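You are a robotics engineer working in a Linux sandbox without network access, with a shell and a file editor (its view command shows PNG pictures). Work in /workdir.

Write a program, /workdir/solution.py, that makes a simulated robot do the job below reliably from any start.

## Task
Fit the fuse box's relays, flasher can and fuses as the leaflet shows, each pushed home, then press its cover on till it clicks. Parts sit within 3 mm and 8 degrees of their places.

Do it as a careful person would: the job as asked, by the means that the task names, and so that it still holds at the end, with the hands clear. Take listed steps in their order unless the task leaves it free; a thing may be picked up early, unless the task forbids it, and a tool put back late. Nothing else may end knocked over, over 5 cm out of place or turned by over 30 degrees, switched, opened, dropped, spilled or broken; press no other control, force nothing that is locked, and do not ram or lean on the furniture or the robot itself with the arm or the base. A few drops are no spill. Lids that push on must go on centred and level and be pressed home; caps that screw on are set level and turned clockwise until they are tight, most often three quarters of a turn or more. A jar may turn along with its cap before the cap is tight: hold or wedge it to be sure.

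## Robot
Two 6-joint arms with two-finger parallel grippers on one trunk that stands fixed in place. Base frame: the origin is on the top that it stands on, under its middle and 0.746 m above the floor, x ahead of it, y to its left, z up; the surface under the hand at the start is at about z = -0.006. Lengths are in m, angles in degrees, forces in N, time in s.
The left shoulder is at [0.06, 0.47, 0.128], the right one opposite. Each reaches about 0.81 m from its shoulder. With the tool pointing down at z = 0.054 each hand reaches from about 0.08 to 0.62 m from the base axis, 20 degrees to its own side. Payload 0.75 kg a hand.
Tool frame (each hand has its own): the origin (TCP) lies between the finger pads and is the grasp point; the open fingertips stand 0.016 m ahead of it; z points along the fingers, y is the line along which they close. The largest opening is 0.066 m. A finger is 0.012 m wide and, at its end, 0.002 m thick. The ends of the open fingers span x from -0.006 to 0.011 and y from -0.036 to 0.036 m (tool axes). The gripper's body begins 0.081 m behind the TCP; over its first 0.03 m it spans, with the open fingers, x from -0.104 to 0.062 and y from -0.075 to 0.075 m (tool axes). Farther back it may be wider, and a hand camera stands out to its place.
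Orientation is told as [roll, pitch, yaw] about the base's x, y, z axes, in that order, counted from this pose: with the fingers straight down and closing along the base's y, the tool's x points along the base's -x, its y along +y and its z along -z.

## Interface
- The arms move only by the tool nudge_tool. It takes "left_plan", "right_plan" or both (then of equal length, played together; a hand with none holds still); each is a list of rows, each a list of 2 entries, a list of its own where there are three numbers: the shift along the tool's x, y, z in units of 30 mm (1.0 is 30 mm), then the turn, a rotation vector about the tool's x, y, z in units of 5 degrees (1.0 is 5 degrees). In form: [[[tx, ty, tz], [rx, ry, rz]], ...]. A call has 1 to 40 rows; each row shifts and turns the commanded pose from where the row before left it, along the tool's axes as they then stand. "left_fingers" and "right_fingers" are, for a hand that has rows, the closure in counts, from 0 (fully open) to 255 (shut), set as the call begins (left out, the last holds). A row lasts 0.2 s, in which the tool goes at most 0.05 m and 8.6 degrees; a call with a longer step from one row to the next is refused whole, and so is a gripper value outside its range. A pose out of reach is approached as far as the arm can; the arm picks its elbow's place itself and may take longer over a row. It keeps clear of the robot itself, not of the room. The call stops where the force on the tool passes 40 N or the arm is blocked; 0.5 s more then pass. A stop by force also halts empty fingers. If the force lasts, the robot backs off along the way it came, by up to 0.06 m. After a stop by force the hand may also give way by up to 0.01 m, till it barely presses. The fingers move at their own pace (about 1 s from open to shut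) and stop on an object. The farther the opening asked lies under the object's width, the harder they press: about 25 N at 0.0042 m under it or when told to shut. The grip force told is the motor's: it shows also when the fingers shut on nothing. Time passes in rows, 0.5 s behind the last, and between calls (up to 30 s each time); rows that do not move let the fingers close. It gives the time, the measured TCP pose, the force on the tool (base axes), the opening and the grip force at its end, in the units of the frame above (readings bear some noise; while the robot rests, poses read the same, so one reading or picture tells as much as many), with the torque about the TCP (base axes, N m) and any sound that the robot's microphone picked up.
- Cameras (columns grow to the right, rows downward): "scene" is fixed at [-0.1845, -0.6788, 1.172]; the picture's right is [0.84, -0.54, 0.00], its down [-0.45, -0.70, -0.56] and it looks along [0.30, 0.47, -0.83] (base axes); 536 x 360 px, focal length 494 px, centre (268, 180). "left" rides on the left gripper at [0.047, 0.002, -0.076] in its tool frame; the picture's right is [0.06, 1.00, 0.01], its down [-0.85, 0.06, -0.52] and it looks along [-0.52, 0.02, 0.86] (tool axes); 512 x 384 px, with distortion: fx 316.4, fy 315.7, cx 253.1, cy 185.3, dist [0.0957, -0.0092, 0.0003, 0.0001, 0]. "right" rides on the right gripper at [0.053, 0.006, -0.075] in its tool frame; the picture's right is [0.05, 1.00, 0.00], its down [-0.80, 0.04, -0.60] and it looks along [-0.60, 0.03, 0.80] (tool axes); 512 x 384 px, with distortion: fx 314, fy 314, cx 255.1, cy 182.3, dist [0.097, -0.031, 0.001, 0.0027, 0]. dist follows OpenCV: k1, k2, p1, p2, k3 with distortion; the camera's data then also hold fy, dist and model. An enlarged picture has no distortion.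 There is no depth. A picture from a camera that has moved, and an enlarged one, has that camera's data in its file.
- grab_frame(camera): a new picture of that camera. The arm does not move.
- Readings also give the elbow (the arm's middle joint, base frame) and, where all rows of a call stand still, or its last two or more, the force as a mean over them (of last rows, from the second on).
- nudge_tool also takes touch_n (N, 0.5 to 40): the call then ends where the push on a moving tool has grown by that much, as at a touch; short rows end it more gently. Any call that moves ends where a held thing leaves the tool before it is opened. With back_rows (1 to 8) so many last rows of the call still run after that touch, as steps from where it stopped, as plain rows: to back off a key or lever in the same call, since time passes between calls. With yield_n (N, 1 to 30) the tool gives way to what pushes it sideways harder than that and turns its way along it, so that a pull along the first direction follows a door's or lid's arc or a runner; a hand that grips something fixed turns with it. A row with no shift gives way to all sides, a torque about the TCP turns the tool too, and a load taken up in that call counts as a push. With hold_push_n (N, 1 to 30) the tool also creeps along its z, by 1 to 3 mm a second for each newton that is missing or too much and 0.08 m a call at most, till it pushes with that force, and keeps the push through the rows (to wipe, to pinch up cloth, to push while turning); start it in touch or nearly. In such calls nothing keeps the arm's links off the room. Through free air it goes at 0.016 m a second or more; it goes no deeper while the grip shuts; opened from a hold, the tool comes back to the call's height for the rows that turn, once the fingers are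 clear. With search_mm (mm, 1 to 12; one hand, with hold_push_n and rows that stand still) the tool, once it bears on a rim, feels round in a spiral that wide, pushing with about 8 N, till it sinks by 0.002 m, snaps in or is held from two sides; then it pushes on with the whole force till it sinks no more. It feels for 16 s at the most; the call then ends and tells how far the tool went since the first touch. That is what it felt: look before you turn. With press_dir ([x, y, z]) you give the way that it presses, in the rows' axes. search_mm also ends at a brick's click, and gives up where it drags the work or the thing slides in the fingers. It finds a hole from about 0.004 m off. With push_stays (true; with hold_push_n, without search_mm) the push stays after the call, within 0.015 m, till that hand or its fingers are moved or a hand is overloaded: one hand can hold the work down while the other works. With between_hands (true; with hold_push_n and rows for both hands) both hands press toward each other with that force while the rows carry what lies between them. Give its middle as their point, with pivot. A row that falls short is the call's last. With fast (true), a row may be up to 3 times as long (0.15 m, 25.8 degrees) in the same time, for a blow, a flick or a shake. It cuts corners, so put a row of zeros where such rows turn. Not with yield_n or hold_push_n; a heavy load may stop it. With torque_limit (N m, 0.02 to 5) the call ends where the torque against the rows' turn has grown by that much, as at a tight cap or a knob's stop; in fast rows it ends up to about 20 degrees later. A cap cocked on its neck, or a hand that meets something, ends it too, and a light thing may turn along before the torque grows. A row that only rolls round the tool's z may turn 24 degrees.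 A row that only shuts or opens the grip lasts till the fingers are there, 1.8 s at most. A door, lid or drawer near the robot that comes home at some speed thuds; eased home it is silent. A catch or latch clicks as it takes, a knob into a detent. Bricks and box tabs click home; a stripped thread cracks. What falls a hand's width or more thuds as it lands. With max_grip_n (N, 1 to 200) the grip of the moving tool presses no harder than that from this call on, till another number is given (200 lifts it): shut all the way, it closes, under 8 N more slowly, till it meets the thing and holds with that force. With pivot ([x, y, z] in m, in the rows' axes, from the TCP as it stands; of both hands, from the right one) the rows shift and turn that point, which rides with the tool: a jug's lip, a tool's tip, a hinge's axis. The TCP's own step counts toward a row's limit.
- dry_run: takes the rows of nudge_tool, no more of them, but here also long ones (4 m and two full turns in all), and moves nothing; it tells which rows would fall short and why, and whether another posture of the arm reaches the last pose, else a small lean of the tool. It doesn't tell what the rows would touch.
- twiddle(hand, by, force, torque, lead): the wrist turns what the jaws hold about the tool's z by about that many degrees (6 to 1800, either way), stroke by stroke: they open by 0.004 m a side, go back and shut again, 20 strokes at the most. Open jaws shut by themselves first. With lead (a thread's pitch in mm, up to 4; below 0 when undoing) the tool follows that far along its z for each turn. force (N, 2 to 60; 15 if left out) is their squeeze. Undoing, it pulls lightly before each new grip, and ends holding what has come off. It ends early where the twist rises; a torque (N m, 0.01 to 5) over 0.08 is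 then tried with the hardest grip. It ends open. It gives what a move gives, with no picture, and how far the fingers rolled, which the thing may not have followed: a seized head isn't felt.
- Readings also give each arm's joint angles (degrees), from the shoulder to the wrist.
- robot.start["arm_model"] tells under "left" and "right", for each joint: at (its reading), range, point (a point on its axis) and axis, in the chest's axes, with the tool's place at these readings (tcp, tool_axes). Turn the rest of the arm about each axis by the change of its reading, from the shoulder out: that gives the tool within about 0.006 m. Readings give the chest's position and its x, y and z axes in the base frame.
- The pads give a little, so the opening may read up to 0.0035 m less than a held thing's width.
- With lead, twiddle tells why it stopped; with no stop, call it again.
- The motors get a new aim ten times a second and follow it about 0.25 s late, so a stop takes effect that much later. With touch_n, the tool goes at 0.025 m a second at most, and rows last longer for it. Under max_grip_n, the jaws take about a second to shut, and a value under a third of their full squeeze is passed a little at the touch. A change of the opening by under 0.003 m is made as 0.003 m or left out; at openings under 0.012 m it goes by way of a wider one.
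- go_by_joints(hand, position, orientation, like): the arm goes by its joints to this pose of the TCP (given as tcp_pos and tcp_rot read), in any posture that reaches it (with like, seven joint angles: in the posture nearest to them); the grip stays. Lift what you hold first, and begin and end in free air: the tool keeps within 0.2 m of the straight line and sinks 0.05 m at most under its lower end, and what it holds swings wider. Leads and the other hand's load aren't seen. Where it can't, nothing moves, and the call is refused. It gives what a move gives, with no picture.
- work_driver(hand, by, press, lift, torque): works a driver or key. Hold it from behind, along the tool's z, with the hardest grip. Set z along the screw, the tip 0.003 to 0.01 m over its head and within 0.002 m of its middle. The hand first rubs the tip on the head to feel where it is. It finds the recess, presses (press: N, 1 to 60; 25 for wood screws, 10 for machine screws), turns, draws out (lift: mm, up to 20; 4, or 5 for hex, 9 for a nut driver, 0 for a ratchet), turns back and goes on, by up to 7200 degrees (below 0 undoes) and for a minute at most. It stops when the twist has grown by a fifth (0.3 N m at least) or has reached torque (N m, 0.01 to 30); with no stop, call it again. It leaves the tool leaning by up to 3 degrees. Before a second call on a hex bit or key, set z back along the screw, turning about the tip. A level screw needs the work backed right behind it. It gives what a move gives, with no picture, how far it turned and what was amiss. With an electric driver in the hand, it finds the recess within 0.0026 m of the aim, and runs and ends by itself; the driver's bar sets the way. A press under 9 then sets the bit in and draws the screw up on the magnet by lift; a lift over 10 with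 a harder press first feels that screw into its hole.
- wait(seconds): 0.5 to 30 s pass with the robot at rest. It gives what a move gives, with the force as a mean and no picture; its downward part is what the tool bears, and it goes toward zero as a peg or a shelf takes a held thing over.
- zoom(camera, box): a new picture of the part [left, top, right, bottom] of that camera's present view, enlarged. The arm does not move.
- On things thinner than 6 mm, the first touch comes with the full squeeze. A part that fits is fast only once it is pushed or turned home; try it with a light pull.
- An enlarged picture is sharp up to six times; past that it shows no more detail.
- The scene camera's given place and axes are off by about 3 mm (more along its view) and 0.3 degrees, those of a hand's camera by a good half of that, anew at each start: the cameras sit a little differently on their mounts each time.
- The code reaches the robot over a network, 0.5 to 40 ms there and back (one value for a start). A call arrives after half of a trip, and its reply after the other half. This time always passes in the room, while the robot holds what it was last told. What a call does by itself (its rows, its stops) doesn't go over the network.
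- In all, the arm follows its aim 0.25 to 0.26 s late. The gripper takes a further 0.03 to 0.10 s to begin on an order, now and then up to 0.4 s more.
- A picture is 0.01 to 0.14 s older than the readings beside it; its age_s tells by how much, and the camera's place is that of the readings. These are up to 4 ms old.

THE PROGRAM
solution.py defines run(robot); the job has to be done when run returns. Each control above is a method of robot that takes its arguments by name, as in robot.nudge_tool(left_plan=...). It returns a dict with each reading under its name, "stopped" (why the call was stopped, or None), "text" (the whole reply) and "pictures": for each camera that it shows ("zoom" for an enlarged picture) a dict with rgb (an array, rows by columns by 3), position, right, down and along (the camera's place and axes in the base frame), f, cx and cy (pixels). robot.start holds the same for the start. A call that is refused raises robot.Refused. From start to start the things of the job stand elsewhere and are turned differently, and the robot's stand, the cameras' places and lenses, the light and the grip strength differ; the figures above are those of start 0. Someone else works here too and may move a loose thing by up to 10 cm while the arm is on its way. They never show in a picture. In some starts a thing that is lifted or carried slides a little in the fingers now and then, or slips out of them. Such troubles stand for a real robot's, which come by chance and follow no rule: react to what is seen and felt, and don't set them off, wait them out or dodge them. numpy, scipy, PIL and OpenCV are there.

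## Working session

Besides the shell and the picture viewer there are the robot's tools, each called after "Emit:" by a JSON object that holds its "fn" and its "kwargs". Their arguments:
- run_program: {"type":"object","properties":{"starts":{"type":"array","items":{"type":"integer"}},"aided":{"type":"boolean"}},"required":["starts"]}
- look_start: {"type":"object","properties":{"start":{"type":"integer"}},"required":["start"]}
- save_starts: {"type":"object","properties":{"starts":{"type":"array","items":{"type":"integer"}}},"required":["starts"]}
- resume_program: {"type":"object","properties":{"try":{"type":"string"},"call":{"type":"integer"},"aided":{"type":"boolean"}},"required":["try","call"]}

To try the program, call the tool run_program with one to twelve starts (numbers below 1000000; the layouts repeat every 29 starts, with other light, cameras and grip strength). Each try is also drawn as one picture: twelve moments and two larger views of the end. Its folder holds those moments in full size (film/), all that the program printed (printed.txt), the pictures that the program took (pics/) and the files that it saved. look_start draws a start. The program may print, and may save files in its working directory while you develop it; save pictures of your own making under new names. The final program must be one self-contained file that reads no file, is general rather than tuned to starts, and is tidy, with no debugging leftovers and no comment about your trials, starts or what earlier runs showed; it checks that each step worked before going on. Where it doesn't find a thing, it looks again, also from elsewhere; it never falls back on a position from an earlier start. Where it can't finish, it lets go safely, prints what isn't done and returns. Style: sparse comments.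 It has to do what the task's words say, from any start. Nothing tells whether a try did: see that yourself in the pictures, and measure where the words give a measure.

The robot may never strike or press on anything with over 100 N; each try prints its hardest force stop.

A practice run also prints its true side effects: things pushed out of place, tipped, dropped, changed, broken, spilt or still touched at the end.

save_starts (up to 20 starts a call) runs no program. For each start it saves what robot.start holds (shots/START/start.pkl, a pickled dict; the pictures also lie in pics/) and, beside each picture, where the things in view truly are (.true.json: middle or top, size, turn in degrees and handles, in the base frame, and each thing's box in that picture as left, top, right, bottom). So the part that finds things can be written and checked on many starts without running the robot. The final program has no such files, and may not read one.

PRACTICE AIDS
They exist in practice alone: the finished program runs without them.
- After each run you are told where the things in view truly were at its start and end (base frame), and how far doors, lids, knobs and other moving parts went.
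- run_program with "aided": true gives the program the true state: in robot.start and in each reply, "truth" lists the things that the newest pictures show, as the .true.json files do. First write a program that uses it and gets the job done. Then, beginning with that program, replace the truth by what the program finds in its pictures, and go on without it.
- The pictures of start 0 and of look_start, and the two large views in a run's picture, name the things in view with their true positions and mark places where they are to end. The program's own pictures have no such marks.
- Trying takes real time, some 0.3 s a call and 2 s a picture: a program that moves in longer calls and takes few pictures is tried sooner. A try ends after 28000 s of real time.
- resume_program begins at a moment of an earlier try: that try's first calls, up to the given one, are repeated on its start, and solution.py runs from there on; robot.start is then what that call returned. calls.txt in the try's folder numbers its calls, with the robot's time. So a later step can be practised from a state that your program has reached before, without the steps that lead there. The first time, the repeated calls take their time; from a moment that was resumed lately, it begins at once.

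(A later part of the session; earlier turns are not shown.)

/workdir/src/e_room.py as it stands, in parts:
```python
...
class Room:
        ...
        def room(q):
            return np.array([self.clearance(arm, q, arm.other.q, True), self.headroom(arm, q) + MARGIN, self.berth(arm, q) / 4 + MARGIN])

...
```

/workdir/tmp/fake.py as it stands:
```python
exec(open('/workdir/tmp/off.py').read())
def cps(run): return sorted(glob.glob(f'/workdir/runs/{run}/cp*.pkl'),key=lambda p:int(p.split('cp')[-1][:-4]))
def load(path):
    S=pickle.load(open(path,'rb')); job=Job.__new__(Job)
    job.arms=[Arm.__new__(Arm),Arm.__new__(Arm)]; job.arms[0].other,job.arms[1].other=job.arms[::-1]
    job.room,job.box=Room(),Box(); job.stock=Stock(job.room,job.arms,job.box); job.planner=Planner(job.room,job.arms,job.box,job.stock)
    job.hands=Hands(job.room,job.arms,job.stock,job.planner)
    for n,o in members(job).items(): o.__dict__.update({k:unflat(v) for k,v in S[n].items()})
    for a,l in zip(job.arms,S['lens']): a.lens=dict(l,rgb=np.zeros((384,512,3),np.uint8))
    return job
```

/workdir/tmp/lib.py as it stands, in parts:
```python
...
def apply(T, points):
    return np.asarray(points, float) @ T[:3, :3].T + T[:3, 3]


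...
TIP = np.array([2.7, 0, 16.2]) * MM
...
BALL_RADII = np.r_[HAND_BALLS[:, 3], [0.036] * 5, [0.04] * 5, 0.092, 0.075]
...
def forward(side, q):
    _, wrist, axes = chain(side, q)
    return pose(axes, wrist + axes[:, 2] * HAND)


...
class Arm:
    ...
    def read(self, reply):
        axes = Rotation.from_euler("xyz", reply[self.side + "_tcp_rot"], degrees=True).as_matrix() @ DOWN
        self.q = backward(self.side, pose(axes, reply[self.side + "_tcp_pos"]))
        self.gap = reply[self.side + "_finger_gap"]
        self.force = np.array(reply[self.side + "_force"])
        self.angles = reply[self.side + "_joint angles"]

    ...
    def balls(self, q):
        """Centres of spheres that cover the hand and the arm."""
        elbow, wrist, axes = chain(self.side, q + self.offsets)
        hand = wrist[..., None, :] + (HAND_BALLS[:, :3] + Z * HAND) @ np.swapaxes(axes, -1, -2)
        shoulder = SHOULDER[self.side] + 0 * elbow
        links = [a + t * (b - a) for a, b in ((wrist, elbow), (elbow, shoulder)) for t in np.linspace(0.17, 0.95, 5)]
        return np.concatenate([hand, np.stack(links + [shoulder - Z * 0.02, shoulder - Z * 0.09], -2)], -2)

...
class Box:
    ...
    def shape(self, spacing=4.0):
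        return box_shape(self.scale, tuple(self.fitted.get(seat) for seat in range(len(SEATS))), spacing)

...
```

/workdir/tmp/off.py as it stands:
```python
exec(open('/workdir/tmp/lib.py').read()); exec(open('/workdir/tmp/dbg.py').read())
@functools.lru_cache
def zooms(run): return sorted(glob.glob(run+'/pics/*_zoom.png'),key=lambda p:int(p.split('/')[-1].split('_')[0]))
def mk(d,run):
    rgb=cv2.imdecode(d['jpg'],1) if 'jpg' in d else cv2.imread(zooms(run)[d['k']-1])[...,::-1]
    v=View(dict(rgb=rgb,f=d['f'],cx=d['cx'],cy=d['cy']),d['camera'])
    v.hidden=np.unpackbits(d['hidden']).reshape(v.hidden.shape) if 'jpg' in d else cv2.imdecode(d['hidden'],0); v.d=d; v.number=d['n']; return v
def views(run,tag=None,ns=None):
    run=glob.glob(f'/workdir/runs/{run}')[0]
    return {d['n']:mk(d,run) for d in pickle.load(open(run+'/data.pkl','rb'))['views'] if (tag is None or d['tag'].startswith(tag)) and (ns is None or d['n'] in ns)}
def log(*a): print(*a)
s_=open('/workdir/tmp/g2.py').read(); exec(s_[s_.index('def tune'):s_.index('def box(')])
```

```bash
cd /workdir; grep "SETBACK\|STOPPED\|NOTE\|plan \|search\|travel att" runs/026_start220/log.txt | cut -c1-190 | grep -v "^\[45"; echo; grep -B6 -A3 "STOPPED" runs/026_start226/log.txt | cut -c1-220
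```

```text
[40 92s] v019 40 plan 0.82
[40 92s] plan [('r', 236, 7, 35), ('r', 71, 2, 86), ('r', 213, 7, 34), ('c', 212, 3, 81), ('r', 236, 5, 33), ('f', 357, 59, 85), ('f', 47, 70, 90), ('f', 47, 70, 89), ('f', 134, 51, 67), ('f
[40 92s] search [ 0.28 -0.24] 1 0 {'relay', 'can', 'fuse', 'cover'}
[164 219s] plan right side 2.8 0.0 [ 1. -0.  0.] [ 0.  0. -1.] [ 278.56 -374.42   13.57] {('l', 'head'): (4.0, 'foot'), ('r', 'head'): (0.0, None)}
[195 268s] travel attempts 8
[197 276s] STOPPED right stopped in row 8 (right hand): the held thing left the tool; the commanded pose is now the measured one [-0.5  0.8  0. ] [ 31.57  11.34 113.76  64.41  65.08  35.07] 
[197 276s] SETBACK stopped in row 8 (right hand): the held thing left the tool
[200 278s] search [ 0.31 -0.11] 0.15 1 {'relay'}
[215 294s] plan right side 2.8447 0.0 [1. 0. 0.] [ 0.  0. -1.] [ 509.36 -399.81   13.27] {('l', 'head'): (4.0, 'foot'), ('r', 'head'): (0.0, None)}
[246 335s] travel attempts 6
[263 359s] plan right side 2.8213 0.0 [ 1. -0.  0.] [ 0.  0. -1.] [ 265.19 -544.18   13.32] {('l', 'head'): (4.0, 'foot'), ('r', 'head'): (0.0, None)}
[310 426s] plan right side 2.8 0.0 [ 1. -0.  0.] [ 0.  0. -1.] [ 367.03 -338.97   13.64] {('l', 'head'): (4.0, 'foot'), ('r', 'head'): (0.0, None)}
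[321 441s] travel attempts 4
[358 491s] plan right side 2.8 0.0 [1. 0. 0.] [ 0.  0. -1.] [ 440.6  -106.12   13.35] {('l', 'head'): (4.0, 'foot'), ('r', 'head'): (0.0, None)}
[388 532s] travel attempts 4
[407 558s] plan right side 2.8 0.0 [0.69 0.73 0.  ] [ 0.  0. -1.] [ 538.35 -468.18   13.64] {('l', 'head'): (4.0, 'foot'), ('r', 'head'): (0.0, None)}
[417 572s] STOPPED right stopped in row 4 (right hand): the held thing left the tool; the commanded pose is now the measured one [-0.8  0.5 -0.9] [   2.89   24.83   78.91   -4.4    75.72 -12
[417 572s] SETBACK stopped in row 4 (right hand): the held thing left the tool
[420 575s] search [ 0.54 -0.46] 0.15 1 {'can'}
[424 578s] plan right side 2.8737 0.0 [-0.79 -0.62  0.  ] [ 0.  0. -1.] [ 561.17 -483.01   13.95] {('l', 'head'): (4.0, 'foot'), ('r', 'head'): (0.0, None)}
[474 648s] plan left side 1.2 0.0 [ 1. -0.  0.] [0. 0. 1.] [310.6   63.92   3.25] {('l', 'head'): (4.0, 'foot'), ('r', 'head'): (0.0, None)}
[475 649s] travel attempts 4
[510 693s] plan right side 3.1429 0.0 [0.98 0.   0.21] [ 0.21  0.   -0.98] [448.34 -55.29   3.37] {('l', 'head'): (4.0, 'foot'), ('r', 'head'): (0.0, None)}
[512 697s] SETBACK the fuse isn't where it lay
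[516 701s] search [ 0.45 -0.06] 0.15 1 {'fuse'}
[519 703s] plan left side 3.7371 0.0 [ 0.91 -0.    0.42] [ 0.42 -0.   -0.91] [513.45   7.34   3.39] {('l', 'head'): (4.0, 'foot'), ('r', 'head'): (0.0, None)}
[520 707s] travel attempts 8
[529 719s] SETBACK the fingers don't get round the fuse
[532 722s] plan left side 1.5186 0.0 [ 1. -0.  0.] [0. 0. 1.] [228.76  10.58   4.33] {('l', 'head'): (4.0, 'foot'), ('r', 'head'): (0.0, None)}
[535 726s] plan right length 6.8072 0.0 [ 1. -0.  0.] [0. 1. 0.] [229.73  11.42   3.18] {('l', 'head'): (4.0, 'foot'), ('r', 'head'): (0.0, None)}
[552 750s] plan right side 2.9213 0.0 [ 1. -0.  0.] [ 0.  0. -1.] [ 130.   -200.      3.75] {('l', 'head'): (4.0, 'foot'), ('r', 'head'): (0.0, None)}
[565 773s] travel attempts 4
[588 803s] travel attempts 6
[594 813s] SETBACK the fuse slid in the fingers
[605 830s] SETBACK the fuse slid in the fingers
[615 843s] plan right side 3.2515 0.0 [ 0.98 -0.   -0.21] [-0.21  0.   -0.98] [ 214.51 -378.72    3.14] {('l', 'head'): (4.0, 'foot'), ('r', 'head'): (0.0, None)}
[648 887s] travel attempts 8
[667 913s] plan left side 4.8081 0.0 [0.9  0.09 0.42] [ 0.42  0.   -0.91] [515.46   2.58   5.7 ] {('l', 'head'): (4.0, 'foot'), ('r', 'head'): (0.0, None)}
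[668 915s] travel attempts 12
[677 928s] SETBACK the left hand missed the fuse
[681 933s] search [0.51 0.  ] 0.15 1 {'fuse'}
[681 933s] travel attempts 8
[685 940s] plan right head 0.4486 0.0 [-0.   -0.21 -0.98] [ 0.    0.98 -0.21] [ 130.   -200.     14.84] {('l', 'head'): (4.0, 'foot'), ('r', 'head'): (0.0, None)}
[687 944s] SETBACK the fuse isn't where it lay
[691 949s] search [ 0.13 -0.2 ] 0.15 1 {'fuse'}
[695 951s] plan right side 3.6451 0.0 [0.98 0.   0.21] [ 0.21  0.   -0.98] [ 138.32 -192.51    3.49] {('l', 'head'): (4.0, 'foot'), ('r', 'head'): (0.0, None)}
[714 980s] SETBACK the left hand missed the fuse
[729 996s] travel attempts 8
[742 1022s] travel attempts 4
[745 1026s] travel attempts 4
[759 1045s] plan right side 2.8 0.0 [ 1. -0.  0.] [ 0.  0. -1.] [ 117.9  -127.62    3.45] {('l', 'head'): (4.0, 'foot'), ('r', 'head'): (0.0, None)}
[809 1120s] plan left side 1.9682 0.0 [ 0.98 -0.    0.21] [ 0.21 -0.   -0.98] [  36.43 -135.78    3.13] {('l', 'head'): (4.0, 'foot'), ('r', 'head'): (0.0, None)}
[848 1171s] plan left side 1.2 0.0 [1. 0. 0.] [0. 0. 1.] [382.22  99.53   3.38] {('l', 'head'): (4.0, 'foot'), ('r', 'head'): (0.0, None)}
[849 1173s] travel attempts 20
[886 1226s] plan right side 2.8 0.0 [1. 0. 0.] [ 0.  0. -1.] [385.33 -66.06   4.13] {('l', 'head'): (4.0, 'foot'), ('r', 'head'): (0.0, None)}
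[897 1241s] travel attempts 4
[936 1296s] plan left length 1.2024 0.0 [ 0.42 -0.91  0.  ] [0.91 0.42 0.  ] [509.19   3.83  13.38] {('l', 'head'): (4.0, 'foot'), ('r', 'head'): (0.0, None)}
[937 1297s] travel attempts 10
[957 1327s] plan left side 1.2 0.0 [-0. -1.  0.] [0. 0. 1.] [255.  100.   13.7] {('l', 'head'): (4.0, 'foot'), ('r', 'head'): (0.0, None)}
[1000 1383s] plan left length 7.4469 0.0 [ 0.98 -0.21  0.  ] [-0.21 -0.98  0.  ] [78.95 27.08  3.72] {('l', 'head'): (4.0, 'foot'), ('r', 'head'): (0.0, None)}
[1018 1406s] plan left side 1.2 0.0 [1. 0. 0.] [0. 0. 1.] [255.   100.     3.75] {('l', 'head'): (4.0, 'foot'), ('r', 'head'): (0.0, None)}
[1018 1406s] travel attempts 6
[1028 1422s] travel attempts 8
[1043 1448s] SETBACK the fuse slid in the fingers
[1067 1479s] plan right head 0.0 0.0 [ 0.  0. -1.] [-1.  0.  0.] [ 465.42 -245.27   52.1 ] {('l', 'head'): (4.0, 'foot'), ('r', 'head'): (0.0, None)}

[119 167s] v064 119 none [384.49 462.14   2.79] <>
[120 167s] v065 120 none [352.49 506.14   2.79] <>
[121 167s] v066 121 none [408.49 484.14   2.79] <>
[128 179s] v067 128 none [412.08 545.09   2.79] <>
[129 179s] v068 129 none [438.08 493.09   2.79] <>
[130 179s] v069 130 none [466.08 583.09   2.79] <>
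[132 185s] STOPPED right stopped in row 9 (right hand): the force on the tool passed its limit at 40 N (the readings are from after the stop); the commanded pose is now the measured one [-0.8  1.6  1.1] [-19.67 -18.28 12
[132 185s] SETBACK stopped in row 9 (right hand): the force on the tool passed its limit at 40 N (the readings are from after the stop)
[134 187s] search [0.17 0.04] 1 0 {'fuse'}
[139 194s] v070 139 none [380.64 467.68   2.79] <>
```

View /workdir/runs/026_start220/film.png

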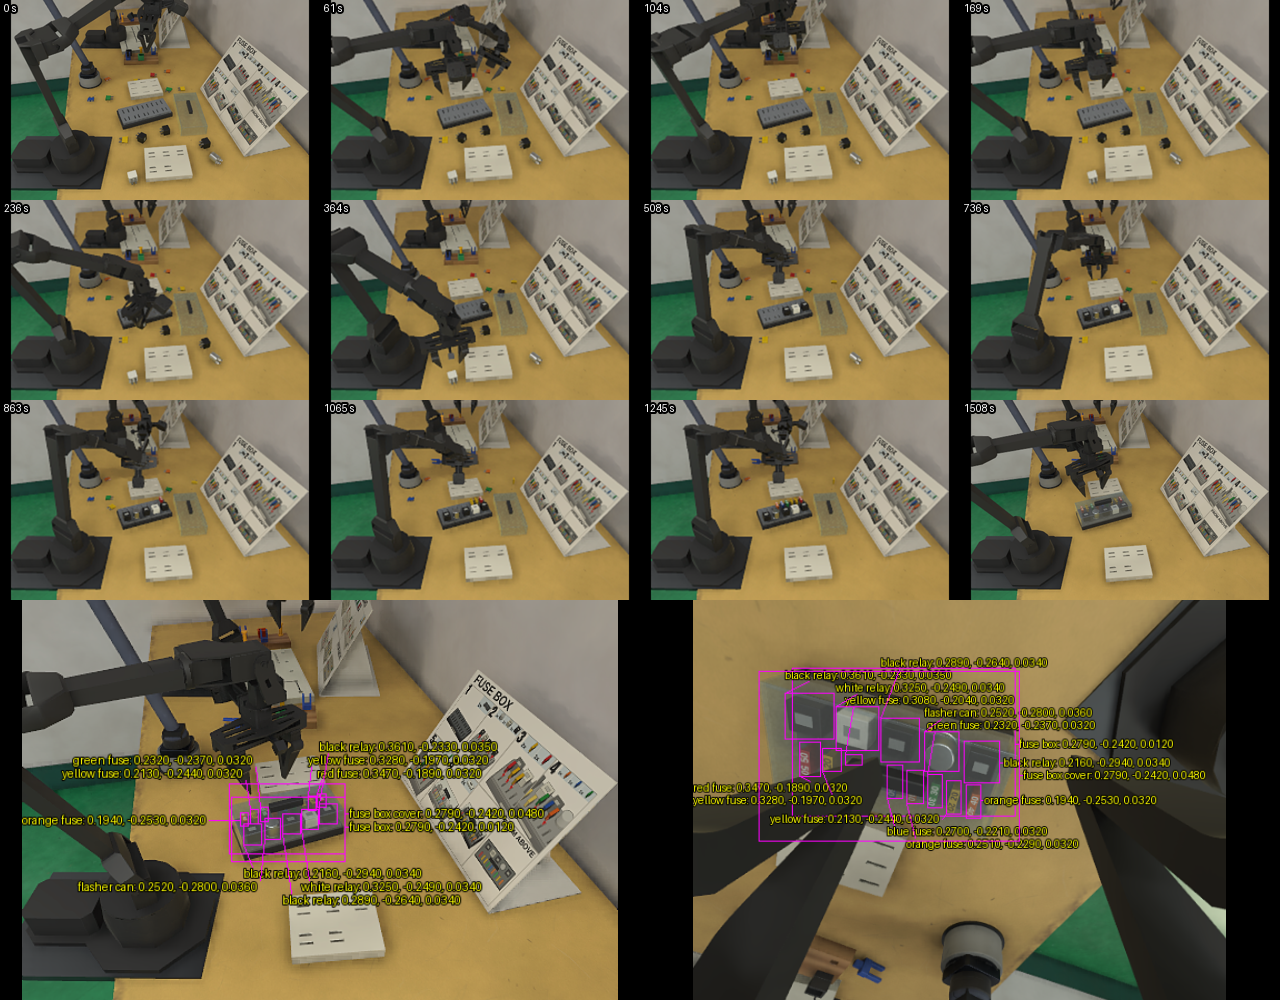

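```bash
cd /workdir; ls runs/026_start220 | head -30 | tr '\n' ' '; ls runs/026_start220/film | tr '\n' ' '; ls runs/026_start220/pics | wc -l; cat src/dev.py; cat tmp/tr.py; sed -n 1,5p runs/026_start220/calls.txt | cut -c1-300
```

```text
calls.txt cp1000.pkl cp1047.pkl cp1067.pkl cp164.pkl cp200.pkl cp263.pkl cp310.pkl cp358.pkl cp407.pkl cp420.pkl cp474.pkl cp510.pkl cp516.pkl cp532.pkl cp598.pkl cp615.pkl cp667.pkl cp681.pkl cp691.pkl cp719.pkl cp759.pkl cp809.pkl cp848.pkl cp886.pkl cp936.pkl data.pkl film film.png log.txt 00_0s.png 01_61s.png 02_104s.png 03_169s.png 04_236s.png 05_364s.png 06_508s.png 07_736s.png 08_863s.png 09_1065s.png 10_1245s.png 11_1508s.png 720
import pickle, time, os
np.set_printoptions(suppress=True, linewidth=250, precision=2)
MOVES, VIEWS, TAG, SHOWN, CALLS = [], [], [""], [0], [0, 0.0]
BEGAN = time.time()
def log(*a):
    with open("log.txt", "a") as f: print(f"[{CALLS[0]} {CALLS[1]:.0f}s]", *[round(x, 4) if isinstance(x, float) else x for x in a], file=f)
def keep_view(arm, view, picture):
    view.number = CALLS[0]
    VIEWS.append(dict(n=CALLS[0], tag=TAG[0], side=arm.side, k=len(VIEWS) + 1, f=picture["f"], cx=picture["cx"], cy=picture["cy"], camera=view.camera, hidden=cv2.imencode(".png", view.hidden)[1], tool=arm.tool, other=arm.other.tool, gap=arm.gap, ogap=arm.other.gap, truth=LAST.get("truth")))
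def show(view, items, text="", marks=()):
    k = 1.5
    im = cv2.resize(view.rgb[..., ::-1].copy(), None, fx=k, fy=k, interpolation=cv2.INTER_CUBIC)
    im = (255 * (im / 255.) ** 0.7).astype(np.uint8)
    for (shape, T), col in zip(items, [(0, 255, 0), (0, 0, 255), (255, 255, 0), (255, 0, 255)] * 9):
        uv = view.outline(shape, T)[2]
        for u in (uv[view.shows(uv)] + 0.5) * k - 0.5:
            cv2.circle(im, tuple(np.round(u * 16).astype(int).tolist()), 14, col, -1, cv2.LINE_AA, 4)
    for m in marks: cv2.circle(im, tuple((view.project(m) * k).astype(int).tolist()), 14, (255, 0, 255), 1)
    text = f"{getattr(view, 'number', '')} {text}"
    cv2.putText(im, text, (3, 20), 0, 0.7, (0, 0, 0), 4); cv2.putText(im, text, (3, 20), 0, 0.7, (0, 255, 255), 2)
    SHOWN[0] += 1; cv2.imwrite(f"v{SHOWN[0]:03d}.jpg", im, [1, 80]); log(f"v{SHOWN[0]:03d}", text)
LAST = {}
def truth_at(p):
    T = [(norm(np.array(t["centre"][:2]) - p[:2]), t["name"]) for t in LAST.get("truth") or [] if "centre" in t]
    return f"<{min(T)[1]} {min(T)[0] * 1000:.0f}>" if T and min(T)[0] < 0.028 else "<>"
def truth_tilt(p):
    T = [(norm(np.array(t["centre"]) - p), t["name"], t.get("tilt", 0)) for t in LAST.get("truth") or [] if "centre" in t]
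    return f"<{min(T)[1]} tilt {min(T)[2]}>" if T else "<>"
class Counted:
    def __init__(self, robot): self.robot = robot; self.start = robot.start; self.Refused = robot.Refused
    def __getattr__(self, name):
        def call(**kw):
            CALLS[0] += 1; r = getattr(self.robot, name)(**kw); CALLS[1] = r.get("clock", CALLS[1]); LAST.clear(); LAST.update(r)
            if r.get("heard"): log("SOUND", r["heard"])
            r.pop("pictures", None) if name != "zoom" else None
            return r
        return call
def dump():
    pickle.dump(dict(moves=MOVES, views=VIEWS), open("data.pkl", "wb")); log("cpu", time.process_time(), "wall", time.time() - BEGAN, time.strftime("%H:%M:%S"))
def devrun(job):
    def run(robot):
        try: job(Counted(robot))
        except BaseException:
            import traceback; log(traceback.format_exc()); raise
        finally: dump()
    return run


def load_state(robot,path):
    S=pickle.load(open(path,'rb')); arms=[]
    for side,(o,m,b,aim,lens) in zip(('left','right'),S['arms']):
        a=Arm.__new__(Arm); a.robot,a.side,a.offsets,a.mount,a.bracket,a.aim,a.lens,a.load=robot,side,o,m,b,aim,lens,None; a.bias=np.zeros(6); arms.append(a)
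    arms[0].other,arms[1].other=arms[1],arms[0]; r=robot.wait(seconds=0.5)
    for a in arms: a.read(r)
    room,box=Room(),Box(); box.T,box.scale=S['box']; box.seen=box.T; room.table=S['table']; box.fitted=S.get('fitted',{})
    return arms,room,box,S
def save_state(arms,room,box,name='state.pkl',**more):
    pickle.dump(dict(box=(box.T,box.scale),fitted=box.fitted,table=room.table,arms=[(a.offsets,a.mount,a.bracket,a.aim,a.lens) for a in arms],calls=CALLS[0],**more),open(name,'wb')); log('saved',name)
def dv(A,B,p=(0,0,0)): return deviation(A,B,p)*np.repeat([1000,57.3],3)
def rep(arm,T,t): log(t,arm.side,'err',dv(arm.tool,T,TIP),'F',arm.force,'lag',arm.aim-arm.q,'gap',arm.gap)


def flat(o, job):
    if isinstance(o, Part): return ('PART', {k: v for k, v in o.__dict__.items() if k != 'shape'})
    if isinstance(o, list): return [flat(x, job) for x in o]
    return o
def unflat(o):
    if isinstance(o, tuple) and len(o) == 2 and isinstance(o[0], str) and o[0] == 'PART':
        p = Part(o[1]['kind'], o[1]['unit'] / MM); p.__dict__.update(o[1]); return p
    if isinstance(o, list): return [unflat(x) for x in o]
    return o
def members(job): return dict(left=job.arms[0], right=job.arms[1], room=job.room, box=job.box, stock=job.stock)
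def checkpoint(job, seat):
    S = {n: {k: flat(v, job) for k, v in o.__dict__.items() if k not in ('robot', 'other', 'room', 'arms', 'box', 'lens')} for n, o in members(job).items()}
    S['lens'] = [{k: (np.broadcast_to(np.uint8(0), v.shape) if k == 'rgb' else v) for k, v in a.lens.items() if k != 'rgb'} for a in job.arms]
    pickle.dump(S, open(f'cp{CALLS[0]}.pkl', 'wb')); log('=== SEAT', seat, job.stock.plan[seat][0], 'checkpoint', CALLS[0])
def restore(robot, path):
    S = pickle.load(open(path, 'rb')); CALLS[0] = int(path.split('cp')[-1][:-4])
    r = dict(robot.wait(seconds=0.5)); r['pictures'] = {s: dict(l, rgb=np.zeros((384, 512, 3), np.uint8)) for s, l in zip(SHOULDER, S['lens'])}; robot.start = r
    job = Job(robot)
    for n, o in members(job).items(): o.__dict__.update({k: unflat(v) for k, v in S[n].items()})
    for a in job.arms: a.read(r)
    return job


import pickle,sys,glob,numpy as np
np.set_printoptions(suppress=True,precision=1,linewidth=200)
run=glob.glob('runs/'+sys.argv[1]+'*')[0]; D=pickle.load(open(run+'/data.pkl','rb'))
a,b=int(sys.argv[2]),int(sys.argv[3]); pat=sys.argv[4].split(',')
last={}
for v in D['views']:
    if a<=v['n']<=b and v['truth']:
        s=' | '.join(f"{t['name']} {np.array(t['centre'])*1000} y{t.get('yaw')} t{t.get('tilt')}" for t in v['truth'] if any(p in t['name'] for p in pat) and 'centre' in t)
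        if s!=last.get(0): print(v['n'],s)
        last[0]=s
1 1.6 s nudge_tool
2 1.6 s zoom
3 4.7 s nudge_tool
4 7.8 s nudge_tool
5 7.8 s zoom
```

```bash
cd /workdir; cat src/d_arm.py; grep "STOPPED" runs/026_start226/log.txt
```

```text
# ---------------------------------------------------------------- arms

SHOULDER = {"left": np.array([0.06, 0.47, 0.128]), "right": np.array([0.06, -0.47, 0.128])}
UPPER_ARM, FOREARM, HAND = np.array([0.05955, 0, 0.3]), 0.3, 0.1997
FLANGE, DOWN = rot(Y * 90), np.diag([-1.0, 1, -1])
JOINT_LOW, JOINT_HIGH = np.array([(-165, -95, 26, -165, 14, -171), (165, 66, 165, 165, 122, 171)])
SLACK = np.array([0.15, 0.76, 0.38, 0.12, 0.15, 0.12])  # degrees by which each joint trails its aim
JITTER = np.array([0.05, 0.1, 0.2, 0.2, 0.2, 0.25])  # degrees by which it misses by chance
GIVE = np.array([0.3, 0.145, 0.15, 0.6, 0.6, 2.0])  # degrees per N m
TIP = np.array([2.7, 0, 16.2]) * MM
WIDE = 0.066
TOUCH = 7.0  # N of upward force that mean a touch, not friction
HAND_BALLS = np.array([(0, 0, -35, 30), (0, -35, -55, 26), (0, 35, -55, 26), (0, -58, -93, 22), (0, 58, -93, 22),
                       (0, -28, -95, 28), (0, 28, -95, 28), (0, 0, -130, 42), (0, 0, -190, 38), (46, 0, -88, 21),
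                       (-84, 0, -114, 29), (-50, 0, -128, 26)]) * MM
BALL_RADII = np.r_[HAND_BALLS[:, 3], [0.036] * 5, [0.04] * 5, 0.092, 0.075]


class Trouble(Exception):
    """A step didn't work."""


def chain(side, q):
    """Elbow, wrist and tool axes at these joint angles."""
    upper = about(Z, q[..., 0]) @ about(Y, q[..., 1])
    fore = upper @ about(Y, q[..., 2] - 90)
    elbow = SHOULDER[side] + upper @ UPPER_ARM
    axes = fore @ about(X, q[..., 3]) @ about(Y, q[..., 4]) @ about(X, q[..., 5]) @ FLANGE
    return elbow, elbow + fore[..., 0] * FOREARM, axes


def forward(side, q):
    _, wrist, axes = chain(side, q)
    return pose(axes, wrist + axes[:, 2] * HAND)


def backward(side, T):
    """Joint angles for a tool pose; out of reach, the elbow comes out straight."""
    wrist = T[:3, 3] - T[:3, 2] * HAND - SHOULDER[side]
    span, upper, kink = norm(wrist), norm(UPPER_ARM), heading(UPPER_ARM[::-2])
    lift, bend = np.degrees(np.arccos(np.clip([(upper ** 2 + span ** 2 - FOREARM ** 2) / (2 * upper * span),
                                               (span ** 2 - upper ** 2 - FOREARM ** 2) / (2 * upper * FOREARM)], -1, 1)))
    q = [heading(wrist), heading([wrist[2], norm(wrist[:2])]) - lift - kink, bend + kink]
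    rest = (rot(Z * q[0]) @ rot(Y * (q[1] + q[2] - 90))).T @ T[:3, :3] @ FLANGE.T
    return np.r_[q, heading([-rest[2, 0], rest[1, 0]]), heading([rest[0, 0], norm(rest[1:, 0])]),
                 heading([rest[0, 2], rest[0, 1]])]


def levers(side, q, point):
    """How a point of the tool shifts (m) and turns (radians) per radian of each joint."""
    here = forward(side, q)
    return np.array([deviation(forward(side, q + d), here, point) for d in np.eye(6) * 0.01]).T / np.radians(0.01)


def sag(side, q):
    """Degrees by which the arm's weight turns each joint."""
    elbow, wrist, axes = chain(side, q + np.r_[np.zeros((1, 6)), np.eye(6) * 0.1])
    energy = 9.81 * (0.9 * elbow + 1.16 * wrist + 0.75 * axes @ [-0.008, 0, 0.09])[:, 2]
    return GIVE * (energy[0] - energy[1:]) / np.radians(0.1)


def within_range(q):
    return bool(np.all((q > JOINT_LOW) & (q < JOINT_HIGH)))


def camera_pose(picture):
    axes = Rotation.from_matrix(np.c_[picture["right"], picture["down"], picture["along"]])
    return pose(axes.as_matrix(), picture["position"])


class Arm:
    """q and aim are the joint angles as read and as commanded; q + offsets are the true ones."""

    def __init__(self, robot, side):
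        self.robot, self.side = robot, side
        self.offsets = np.zeros(6)
        self.read(robot.start)
        self.aim, self.bias = self.q - sag(side, self.q), np.zeros(6)
        self.lens = robot.start["pictures"][side]
        self.mount = self.bracket = inv(self.tool) @ camera_pose(self.lens)
        self.other = self.load = None
        self.astray = self.snapped = False

    def read(self, reply):
        axes = Rotation.from_euler("xyz", reply[self.side + "_tcp_rot"], degrees=True).as_matrix() @ DOWN
        self.q = backward(self.side, pose(axes, reply[self.side + "_tcp_pos"]))
        self.gap = reply[self.side + "_finger_gap"]
        self.force = np.array(reply[self.side + "_force"])
        self.angles = reply[self.side + "_joint angles"]

    def call(self, control, **arguments):
        try:
            reply = getattr(self.robot, control)(**arguments)
        except self.robot.Refused as refusal:
            raise Trouble(f"the robot refused: {refusal}") from refusal
        self.snapped |= any(sound in str(reply.get("heard")) for sound in ("snap", "click"))
        return reply

    @property
    def tool(self):
        return forward(self.side, self.q + self.offsets)

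    @property
    def bulk(self):
        """Points, in the tool frame, that span the fingertips and their load."""
        return self.load.bulk(self.load.held) if self.load else TIP[None]

    def joints(self, T):
        return backward(self.side, T) - self.offsets

    def balls(self, q):
        """Centres of spheres that cover the hand and the arm."""
        elbow, wrist, axes = chain(self.side, q + self.offsets)
        hand = wrist[..., None, :] + (HAND_BALLS[:, :3] + Z * HAND) @ np.swapaxes(axes, -1, -2)
        shoulder = SHOULDER[self.side] + 0 * elbow
        links = [a + t * (b - a) for a, b in ((wrist, elbow), (elbow, shoulder)) for t in np.linspace(0.17, 0.95, 5)]
        return np.concatenate([hand, np.stack(links + [shoulder - Z * 0.02, shoulder - Z * 0.09], -2)], -2)

    def carried(self, q):
        _, wrist, axes = chain(self.side, q + self.offsets)
        return wrist[..., None, :] + (self.bulk + Z * HAND) @ np.swapaxes(axes, -1, -2)

    def beeline(self, goal, arch):
        """Postures on the way to a goal that keep the tool over the straight line to it."""
        start, end = self.tool[:3, 3], forward(self.side, goal + self.offsets)[:3, 3]
        for t in np.linspace(0, 1, 3 + int(np.abs(goal - self.q).max() / 25))[1:-1]:
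            q, place = self.q + t * (goal - self.q), start + t * (end - start) + Z * arch * np.sin(np.pi * t) ** 0.5
            for _ in range(5):
                miss = place - forward(self.side, q + self.offsets)[:3, 3]
                change = np.linalg.pinv(levers(self.side, q + self.offsets, (0, 0, 0))[:3]) @ miss
                q = np.clip(q + np.degrees(change), JOINT_LOW, JOINT_HIGH)
            yield q

    def play(self, aims, gap=None):
        """Commands these joint angles one after the other; gives the last reply."""
        rows, ends, stride = [], [], 0.03 if self.load else 0.047
        for last, aim in zip([self.aim, *aims], aims):
            for n in itertools.count(1):
                poses = [forward(self.side, q) for q in np.linspace(last, aim, n + 1)]
                steps = [inv(A) @ B for A, B in zip(poses, poses[1:])]
                if all(norm(step[:3, 3]) < stride and norm(rotvec(step)) < 8.2 for step in steps):
                    break
            rows += [[(step[:3, 3] / 0.03).tolist(), (rotvec(step) / 5).tolist()] for step in steps]
            ends += list(np.linspace(last, aim, n + 1)[1:])
        options = {} if gap is None else {self.side + "_fingers": int(np.clip(round(255 * (1 - gap / WIDE)), 0, 255))}
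        for first in range(0, len(rows), 40):
            before = self.q  #dbg
            reply = self.call("nudge_tool", **{self.side + "_plan": rows[first:first + 40]}, **options)
            self.aim = ends[first:first + 40][-1]
            self.read(reply)
            self.other.read(reply)
            MOVES.append(dict(side=self.side, before=before, aims=aims, q=self.q, reply={k: v for k, v in reply.items() if k not in ("truth", "text")}, options=options, last=first + 40 >= len(rows), tag=TAG[0], n=CALLS[0]))  #dbg
            if reply["stopped"] or "out of reach" in reply["text"]:
                log("STOPPED", self.side, reply["stopped"] or [l for l in reply["text"].splitlines() if "out of reach" in l][0][-90:], self.force, self.q, self.aim)  #dbg
                self.aim = self.q if reply["stopped"] else self.q - sag(self.side, self.q)
                self.bias, self.astray = np.zeros(6), True
                raise Trouble((reply["stopped"] or f"the {self.side} arm fell short").split(";")[0])
        return reply

    def regain(self):
        """A stop leaves the commanded pose in doubt; commanding a pose outright settles it."""
        if self.astray:
            aim = np.clip(self.q - sag(self.side, self.q), JOINT_LOW, JOINT_HIGH)
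            T = forward(self.side, aim)
            angles = Rotation.from_matrix(T[:3, :3] @ DOWN).as_euler("xyz", degrees=True)
            with contextlib.suppress(Trouble):
                reply = self.call("go_by_joints", hand=self.side, position=T[:3, 3].tolist(),
                                  orientation=angles.tolist(), like=list(self.angles))
                self.read(reply)
                self.aim, self.bias, self.astray = self.q if reply["stopped"] else aim, np.zeros(6), bool(reply["stopped"])

    def fingers(self, gap):
        self.play([self.aim] * 2, gap)

    def steer(self, path, gap=None, free=True):
        """Takes the joints along a path, aiming each ahead by its sag and slack; in free air, learns from the miss."""
        steps = np.sign(np.diff([self.q, *path], axis=0).round(2))
        ways = itertools.accumulate(steps, lambda last, way: np.where(way, way, last))
        self.play([q - sag(self.side, q) + self.bias + way * SLACK for q, way in zip(path, ways)], gap)
        if free and self.force[2] < TOUCH:
            miss = path[-1] - self.q
            self.bias += 0.75 * np.clip(miss, -1.5, 1.5) - 0.45 * np.clip(miss, -JITTER, JITTER)

    def glide(self, T, speed=0.08, gap=None, free=True):
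        start = self.tool
        distance, angle = apart(start, T)
        n = int(max(1, np.ceil(distance / (0.2 * speed)), np.ceil(angle / 6)))
        shares = np.r_[np.arange(1, n), n - 0.3, n] / n
        self.steer([self.joints(blend(start, T, t)) for t in shares], gap, free)

    def lower(self, T, point, depth, tolerance):
        """Aims with the wrist, then lowers the shoulder alone, so that a point of the tool passes its place in T."""
        shoulder, wrist = np.eye(6)[1], np.arange(6) >= 3
        for attempt in range(4):
            J = levers(self.side, self.q + self.offsets, point)[[0, 1, 2, 5]]
            change = np.linalg.pinv(J * (shoulder + wrist)) @ deviation(T, self.tool, point)[[0, 1, 2, 5]]
            aimed = self.q + np.degrees(change) * wrist
            log("  trim", J @ (change * wrist) * [1000, 1000, 1000, 57.3], "height", -deviation(T, self.tool, point)[2] * 1000)  #dbg
            if attempt == 3 or norm(J @ (change * wrist) * [1, 1, 0, 0.05]) < tolerance:
                break
            self.steer([aimed] * 2)
        drop = shoulder * np.degrees(change[1] - depth / J[2, 1])
        self.steer([aimed + drop * t for t in (0.05, 0.3, 0.55, 0.8, 1)], free=False)
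        for _ in range(5):
            log("  lowered", dv(self.tool, T, point), self.force)  #dbg
            if deviation(T, self.tool, point)[2] > 0.7 * depth or self.force[2] > TOUCH:
                break
            self.play([self.aim - shoulder * GIVE * 4.5 * J[2, 1]] * 2)
        return deviation(T, self.tool, point)[2]

    def relax(self, gap=None):
        """Takes the strain off the joints where they stand."""
        self.steer([self.q] * 2, gap, free=False)

    def press(self, T, force, point):
        """Aims so that a point of the tool bears straight down with this force once the tool is at T."""
        q = self.joints(T)
        torque = levers(self.side, q + self.offsets, point)[2] * -force
        aim = q - sag(self.side, q) + self.bias + GIVE * torque + np.clip(torque, -1, 1) * SLACK
        return self.play(list(np.linspace(self.aim, aim, 4)[1:]))

    def look(self, points=None, pad=0.006):
        """An undistorted picture, enlarged to these points."""
        size = np.array(self.lens["rgb"].shape[1::-1])
        low, high = np.zeros(2), size
        if points is not None:
            local = apply(inv(self.tool @ self.mount), np.atleast_2d(points))
            pixels = self.lens["f"] / np.maximum(local[:, 2:], 0.03)
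            uv = local[:, :2] * pixels + [self.lens["cx"], self.lens["cy"]]
            low, high = np.clip((uv - pad * pixels).min(0), 0, size), np.clip((uv + pad * pixels).max(0), 0, size)
            half = size * np.clip(((high - low) / size).max(), 1 / 6, 1) / 2
            middle = np.clip((low + high) / 2, half, size - half)
            low, high = middle - half, middle + half
        picture = self.call("zoom", camera=self.side, box=np.r_[low, high].round().astype(int).tolist())["pictures"]["zoom"]
        self.q = backward(self.side, camera_pose(picture) @ inv(self.bracket))
        view = View(picture, self.tool @ self.mount)
        for arm in (self, self.other):
            for sign in (-1, 1):
                view.hide(apply(arm.tool, finger_corners(arm.gap, sign).reshape(-1, 3) * MM), 0.8 * MM)
        keep_view(self, view, picture)  #dbg
        return view


[132 185s] STOPPED right stopped in row 9 (right hand): the force on the tool passed its limit at 40 N (the readings are from after the stop); the commanded pose is now the measured one [-0.8  1.6  1.1] [-19.67 -18.28 120.87 -25.06  98.78 -81.59] [-42.87 -15.85 123.99 -34.86 104.1  -88.58]
```

```bash
cd /workdir; python - <<'E'
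import pickle,numpy as np
np.set_printoptions(suppress=True,precision=1,linewidth=200)
D=pickle.load(open('runs/026_start220/data.pkl','rb'))
seen={}
for v in D['views']:
    for t in v['truth'] or []:
        if 'fork' in t['name'] and 'centre' in t:
            key=tuple((np.array(t['centre'])*200).round().astype(int))+(round(t.get('tilt',0)/5),)
            if key not in seen: seen[key]=[v['n'],v['n'],t]
            seen[key][1]=v['n']
for k,(a,b,t) in seen.items(): print(a,b,{x:t[x] for x in t if x not in('box',)})
E
```

```text
(no output)
```

View /workdir/runs/026_start226/film.png

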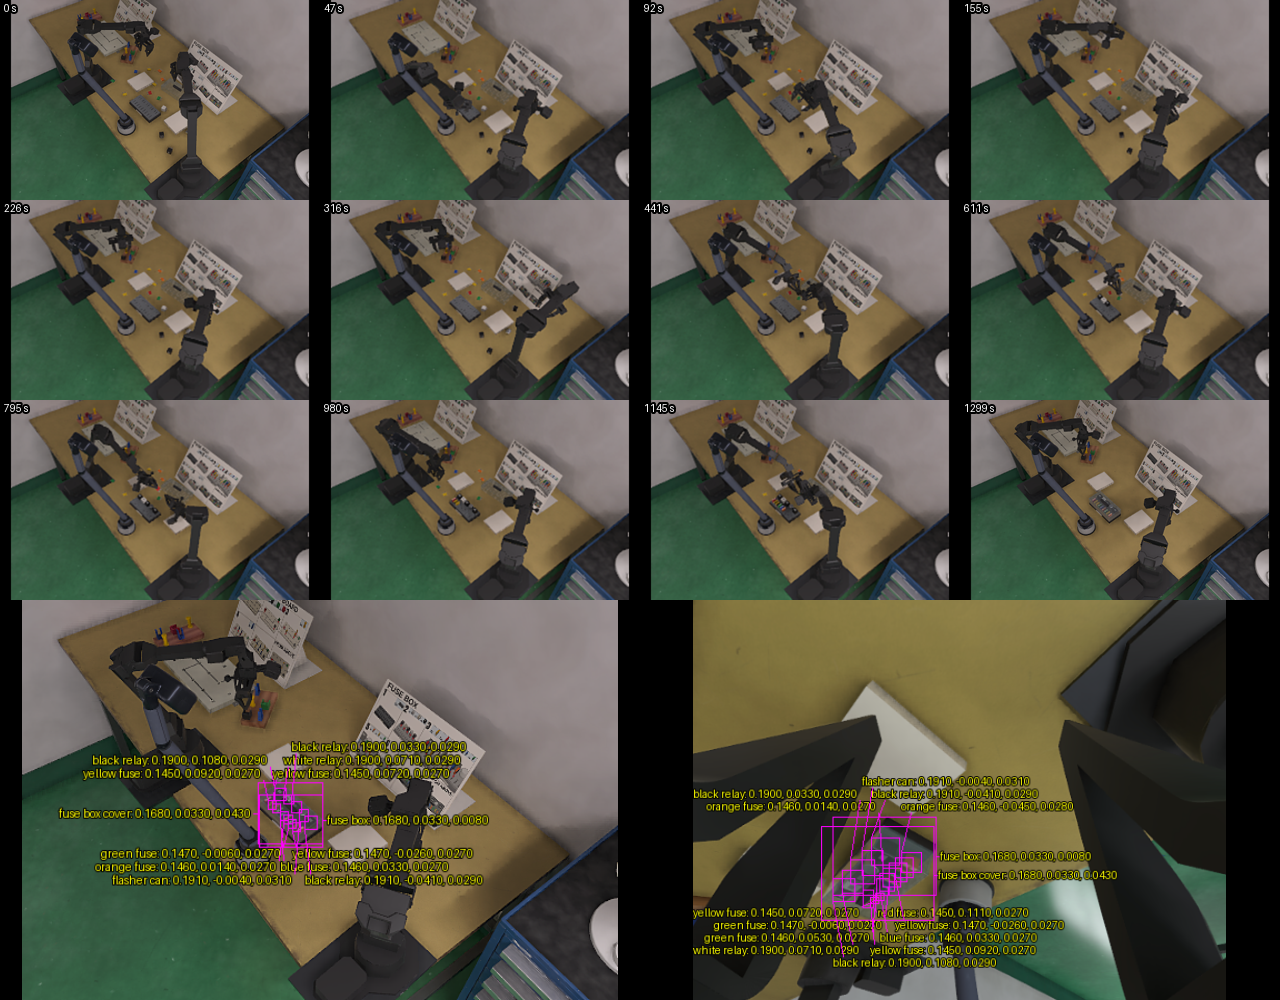

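```bash
cd /workdir; python - <<'E'
exec(open('/workdir/tmp/fake.py').read())
job=load(cps('026_start226')[0]); r=job.arms[1]
print('middle',job.room.middle,'table',job.room.table)
D=pickle.load(open('runs/026_start226/data.pkl','rb'))
m=[m for m in D['moves'] if m['n']==132][0]
print(m['before'],m['aims'],m['reply'].get('stopped'))
for q in [m['q']]+list(np.linspace(m['before'],m['aims'][-1],8)[4:]):
    b=r.balls(q); k=np.argmin(b[:12,1]-BALL_RADII[:12]); print(q.round(),'tip',(apply(forward('right',q+r.offsets),TIP)*1000).round(),'outermost',k,((b[k]-Y*BALL_RADII[k])*1000).round())
job=load(cps('026_start220')[0]); print('middle',job.room.middle,'table',job.room.table)
import cv2
ims=[cv2.imread(f) for f in sorted(glob.glob('runs/026_start220/film/*.png'))]
print(ims[0].shape)
h,w=ims[0].shape[:2]
c=[cv2.resize(i[int(h*.12):int(h*.48),int(w*.25):int(w*.6)],(400,275),interpolation=cv2.INTER_CUBIC) for i in ims]
cv2.imwrite('tmp/m.png',np.vstack([np.hstack(c[i:i+4]) for i in (0,4,8)]))
E
```

```text
middle -0.08834748901724138 table -0.005213585812818205
[ 32.7  -23.94 114.58  -3.43  88.26 -61.69] [array([-40.87, -16.06, 123.75, -34.02, 103.67, -87.88]), array([-42.87, -15.85, 123.99, -34.86, 104.1 , -88.58])] stopped in row 9 (right hand): the force on the tool passed its limit at 40 N (the readings are from after the stop); the commanded pose is now the measured one
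[-20. -18. 121. -25.  99. -82.] tip [ 197. -610.  184.] outermost 9 [ 228. -644.  292.]
[-10. -19. 120. -21.  97. -77.] tip [ 227. -575.  185.] outermost 9 [ 249. -609.  294.]
[-21. -18. 121. -26. 100. -81.] tip [ 188. -614.  185.] outermost 9 [ 221. -649.  292.]
[-32. -17. 123. -30. 102. -85.] tip [ 142. -642.  187.] outermost 3 [ 247. -686.  248.]
[-43. -16. 124. -35. 104. -89.] tip [  92. -657.  191.] outermost 3 [ 200. -717.  239.]
middle -0.23154124726949313 table -0.0006908826847621223
(400, 640, 3)
```

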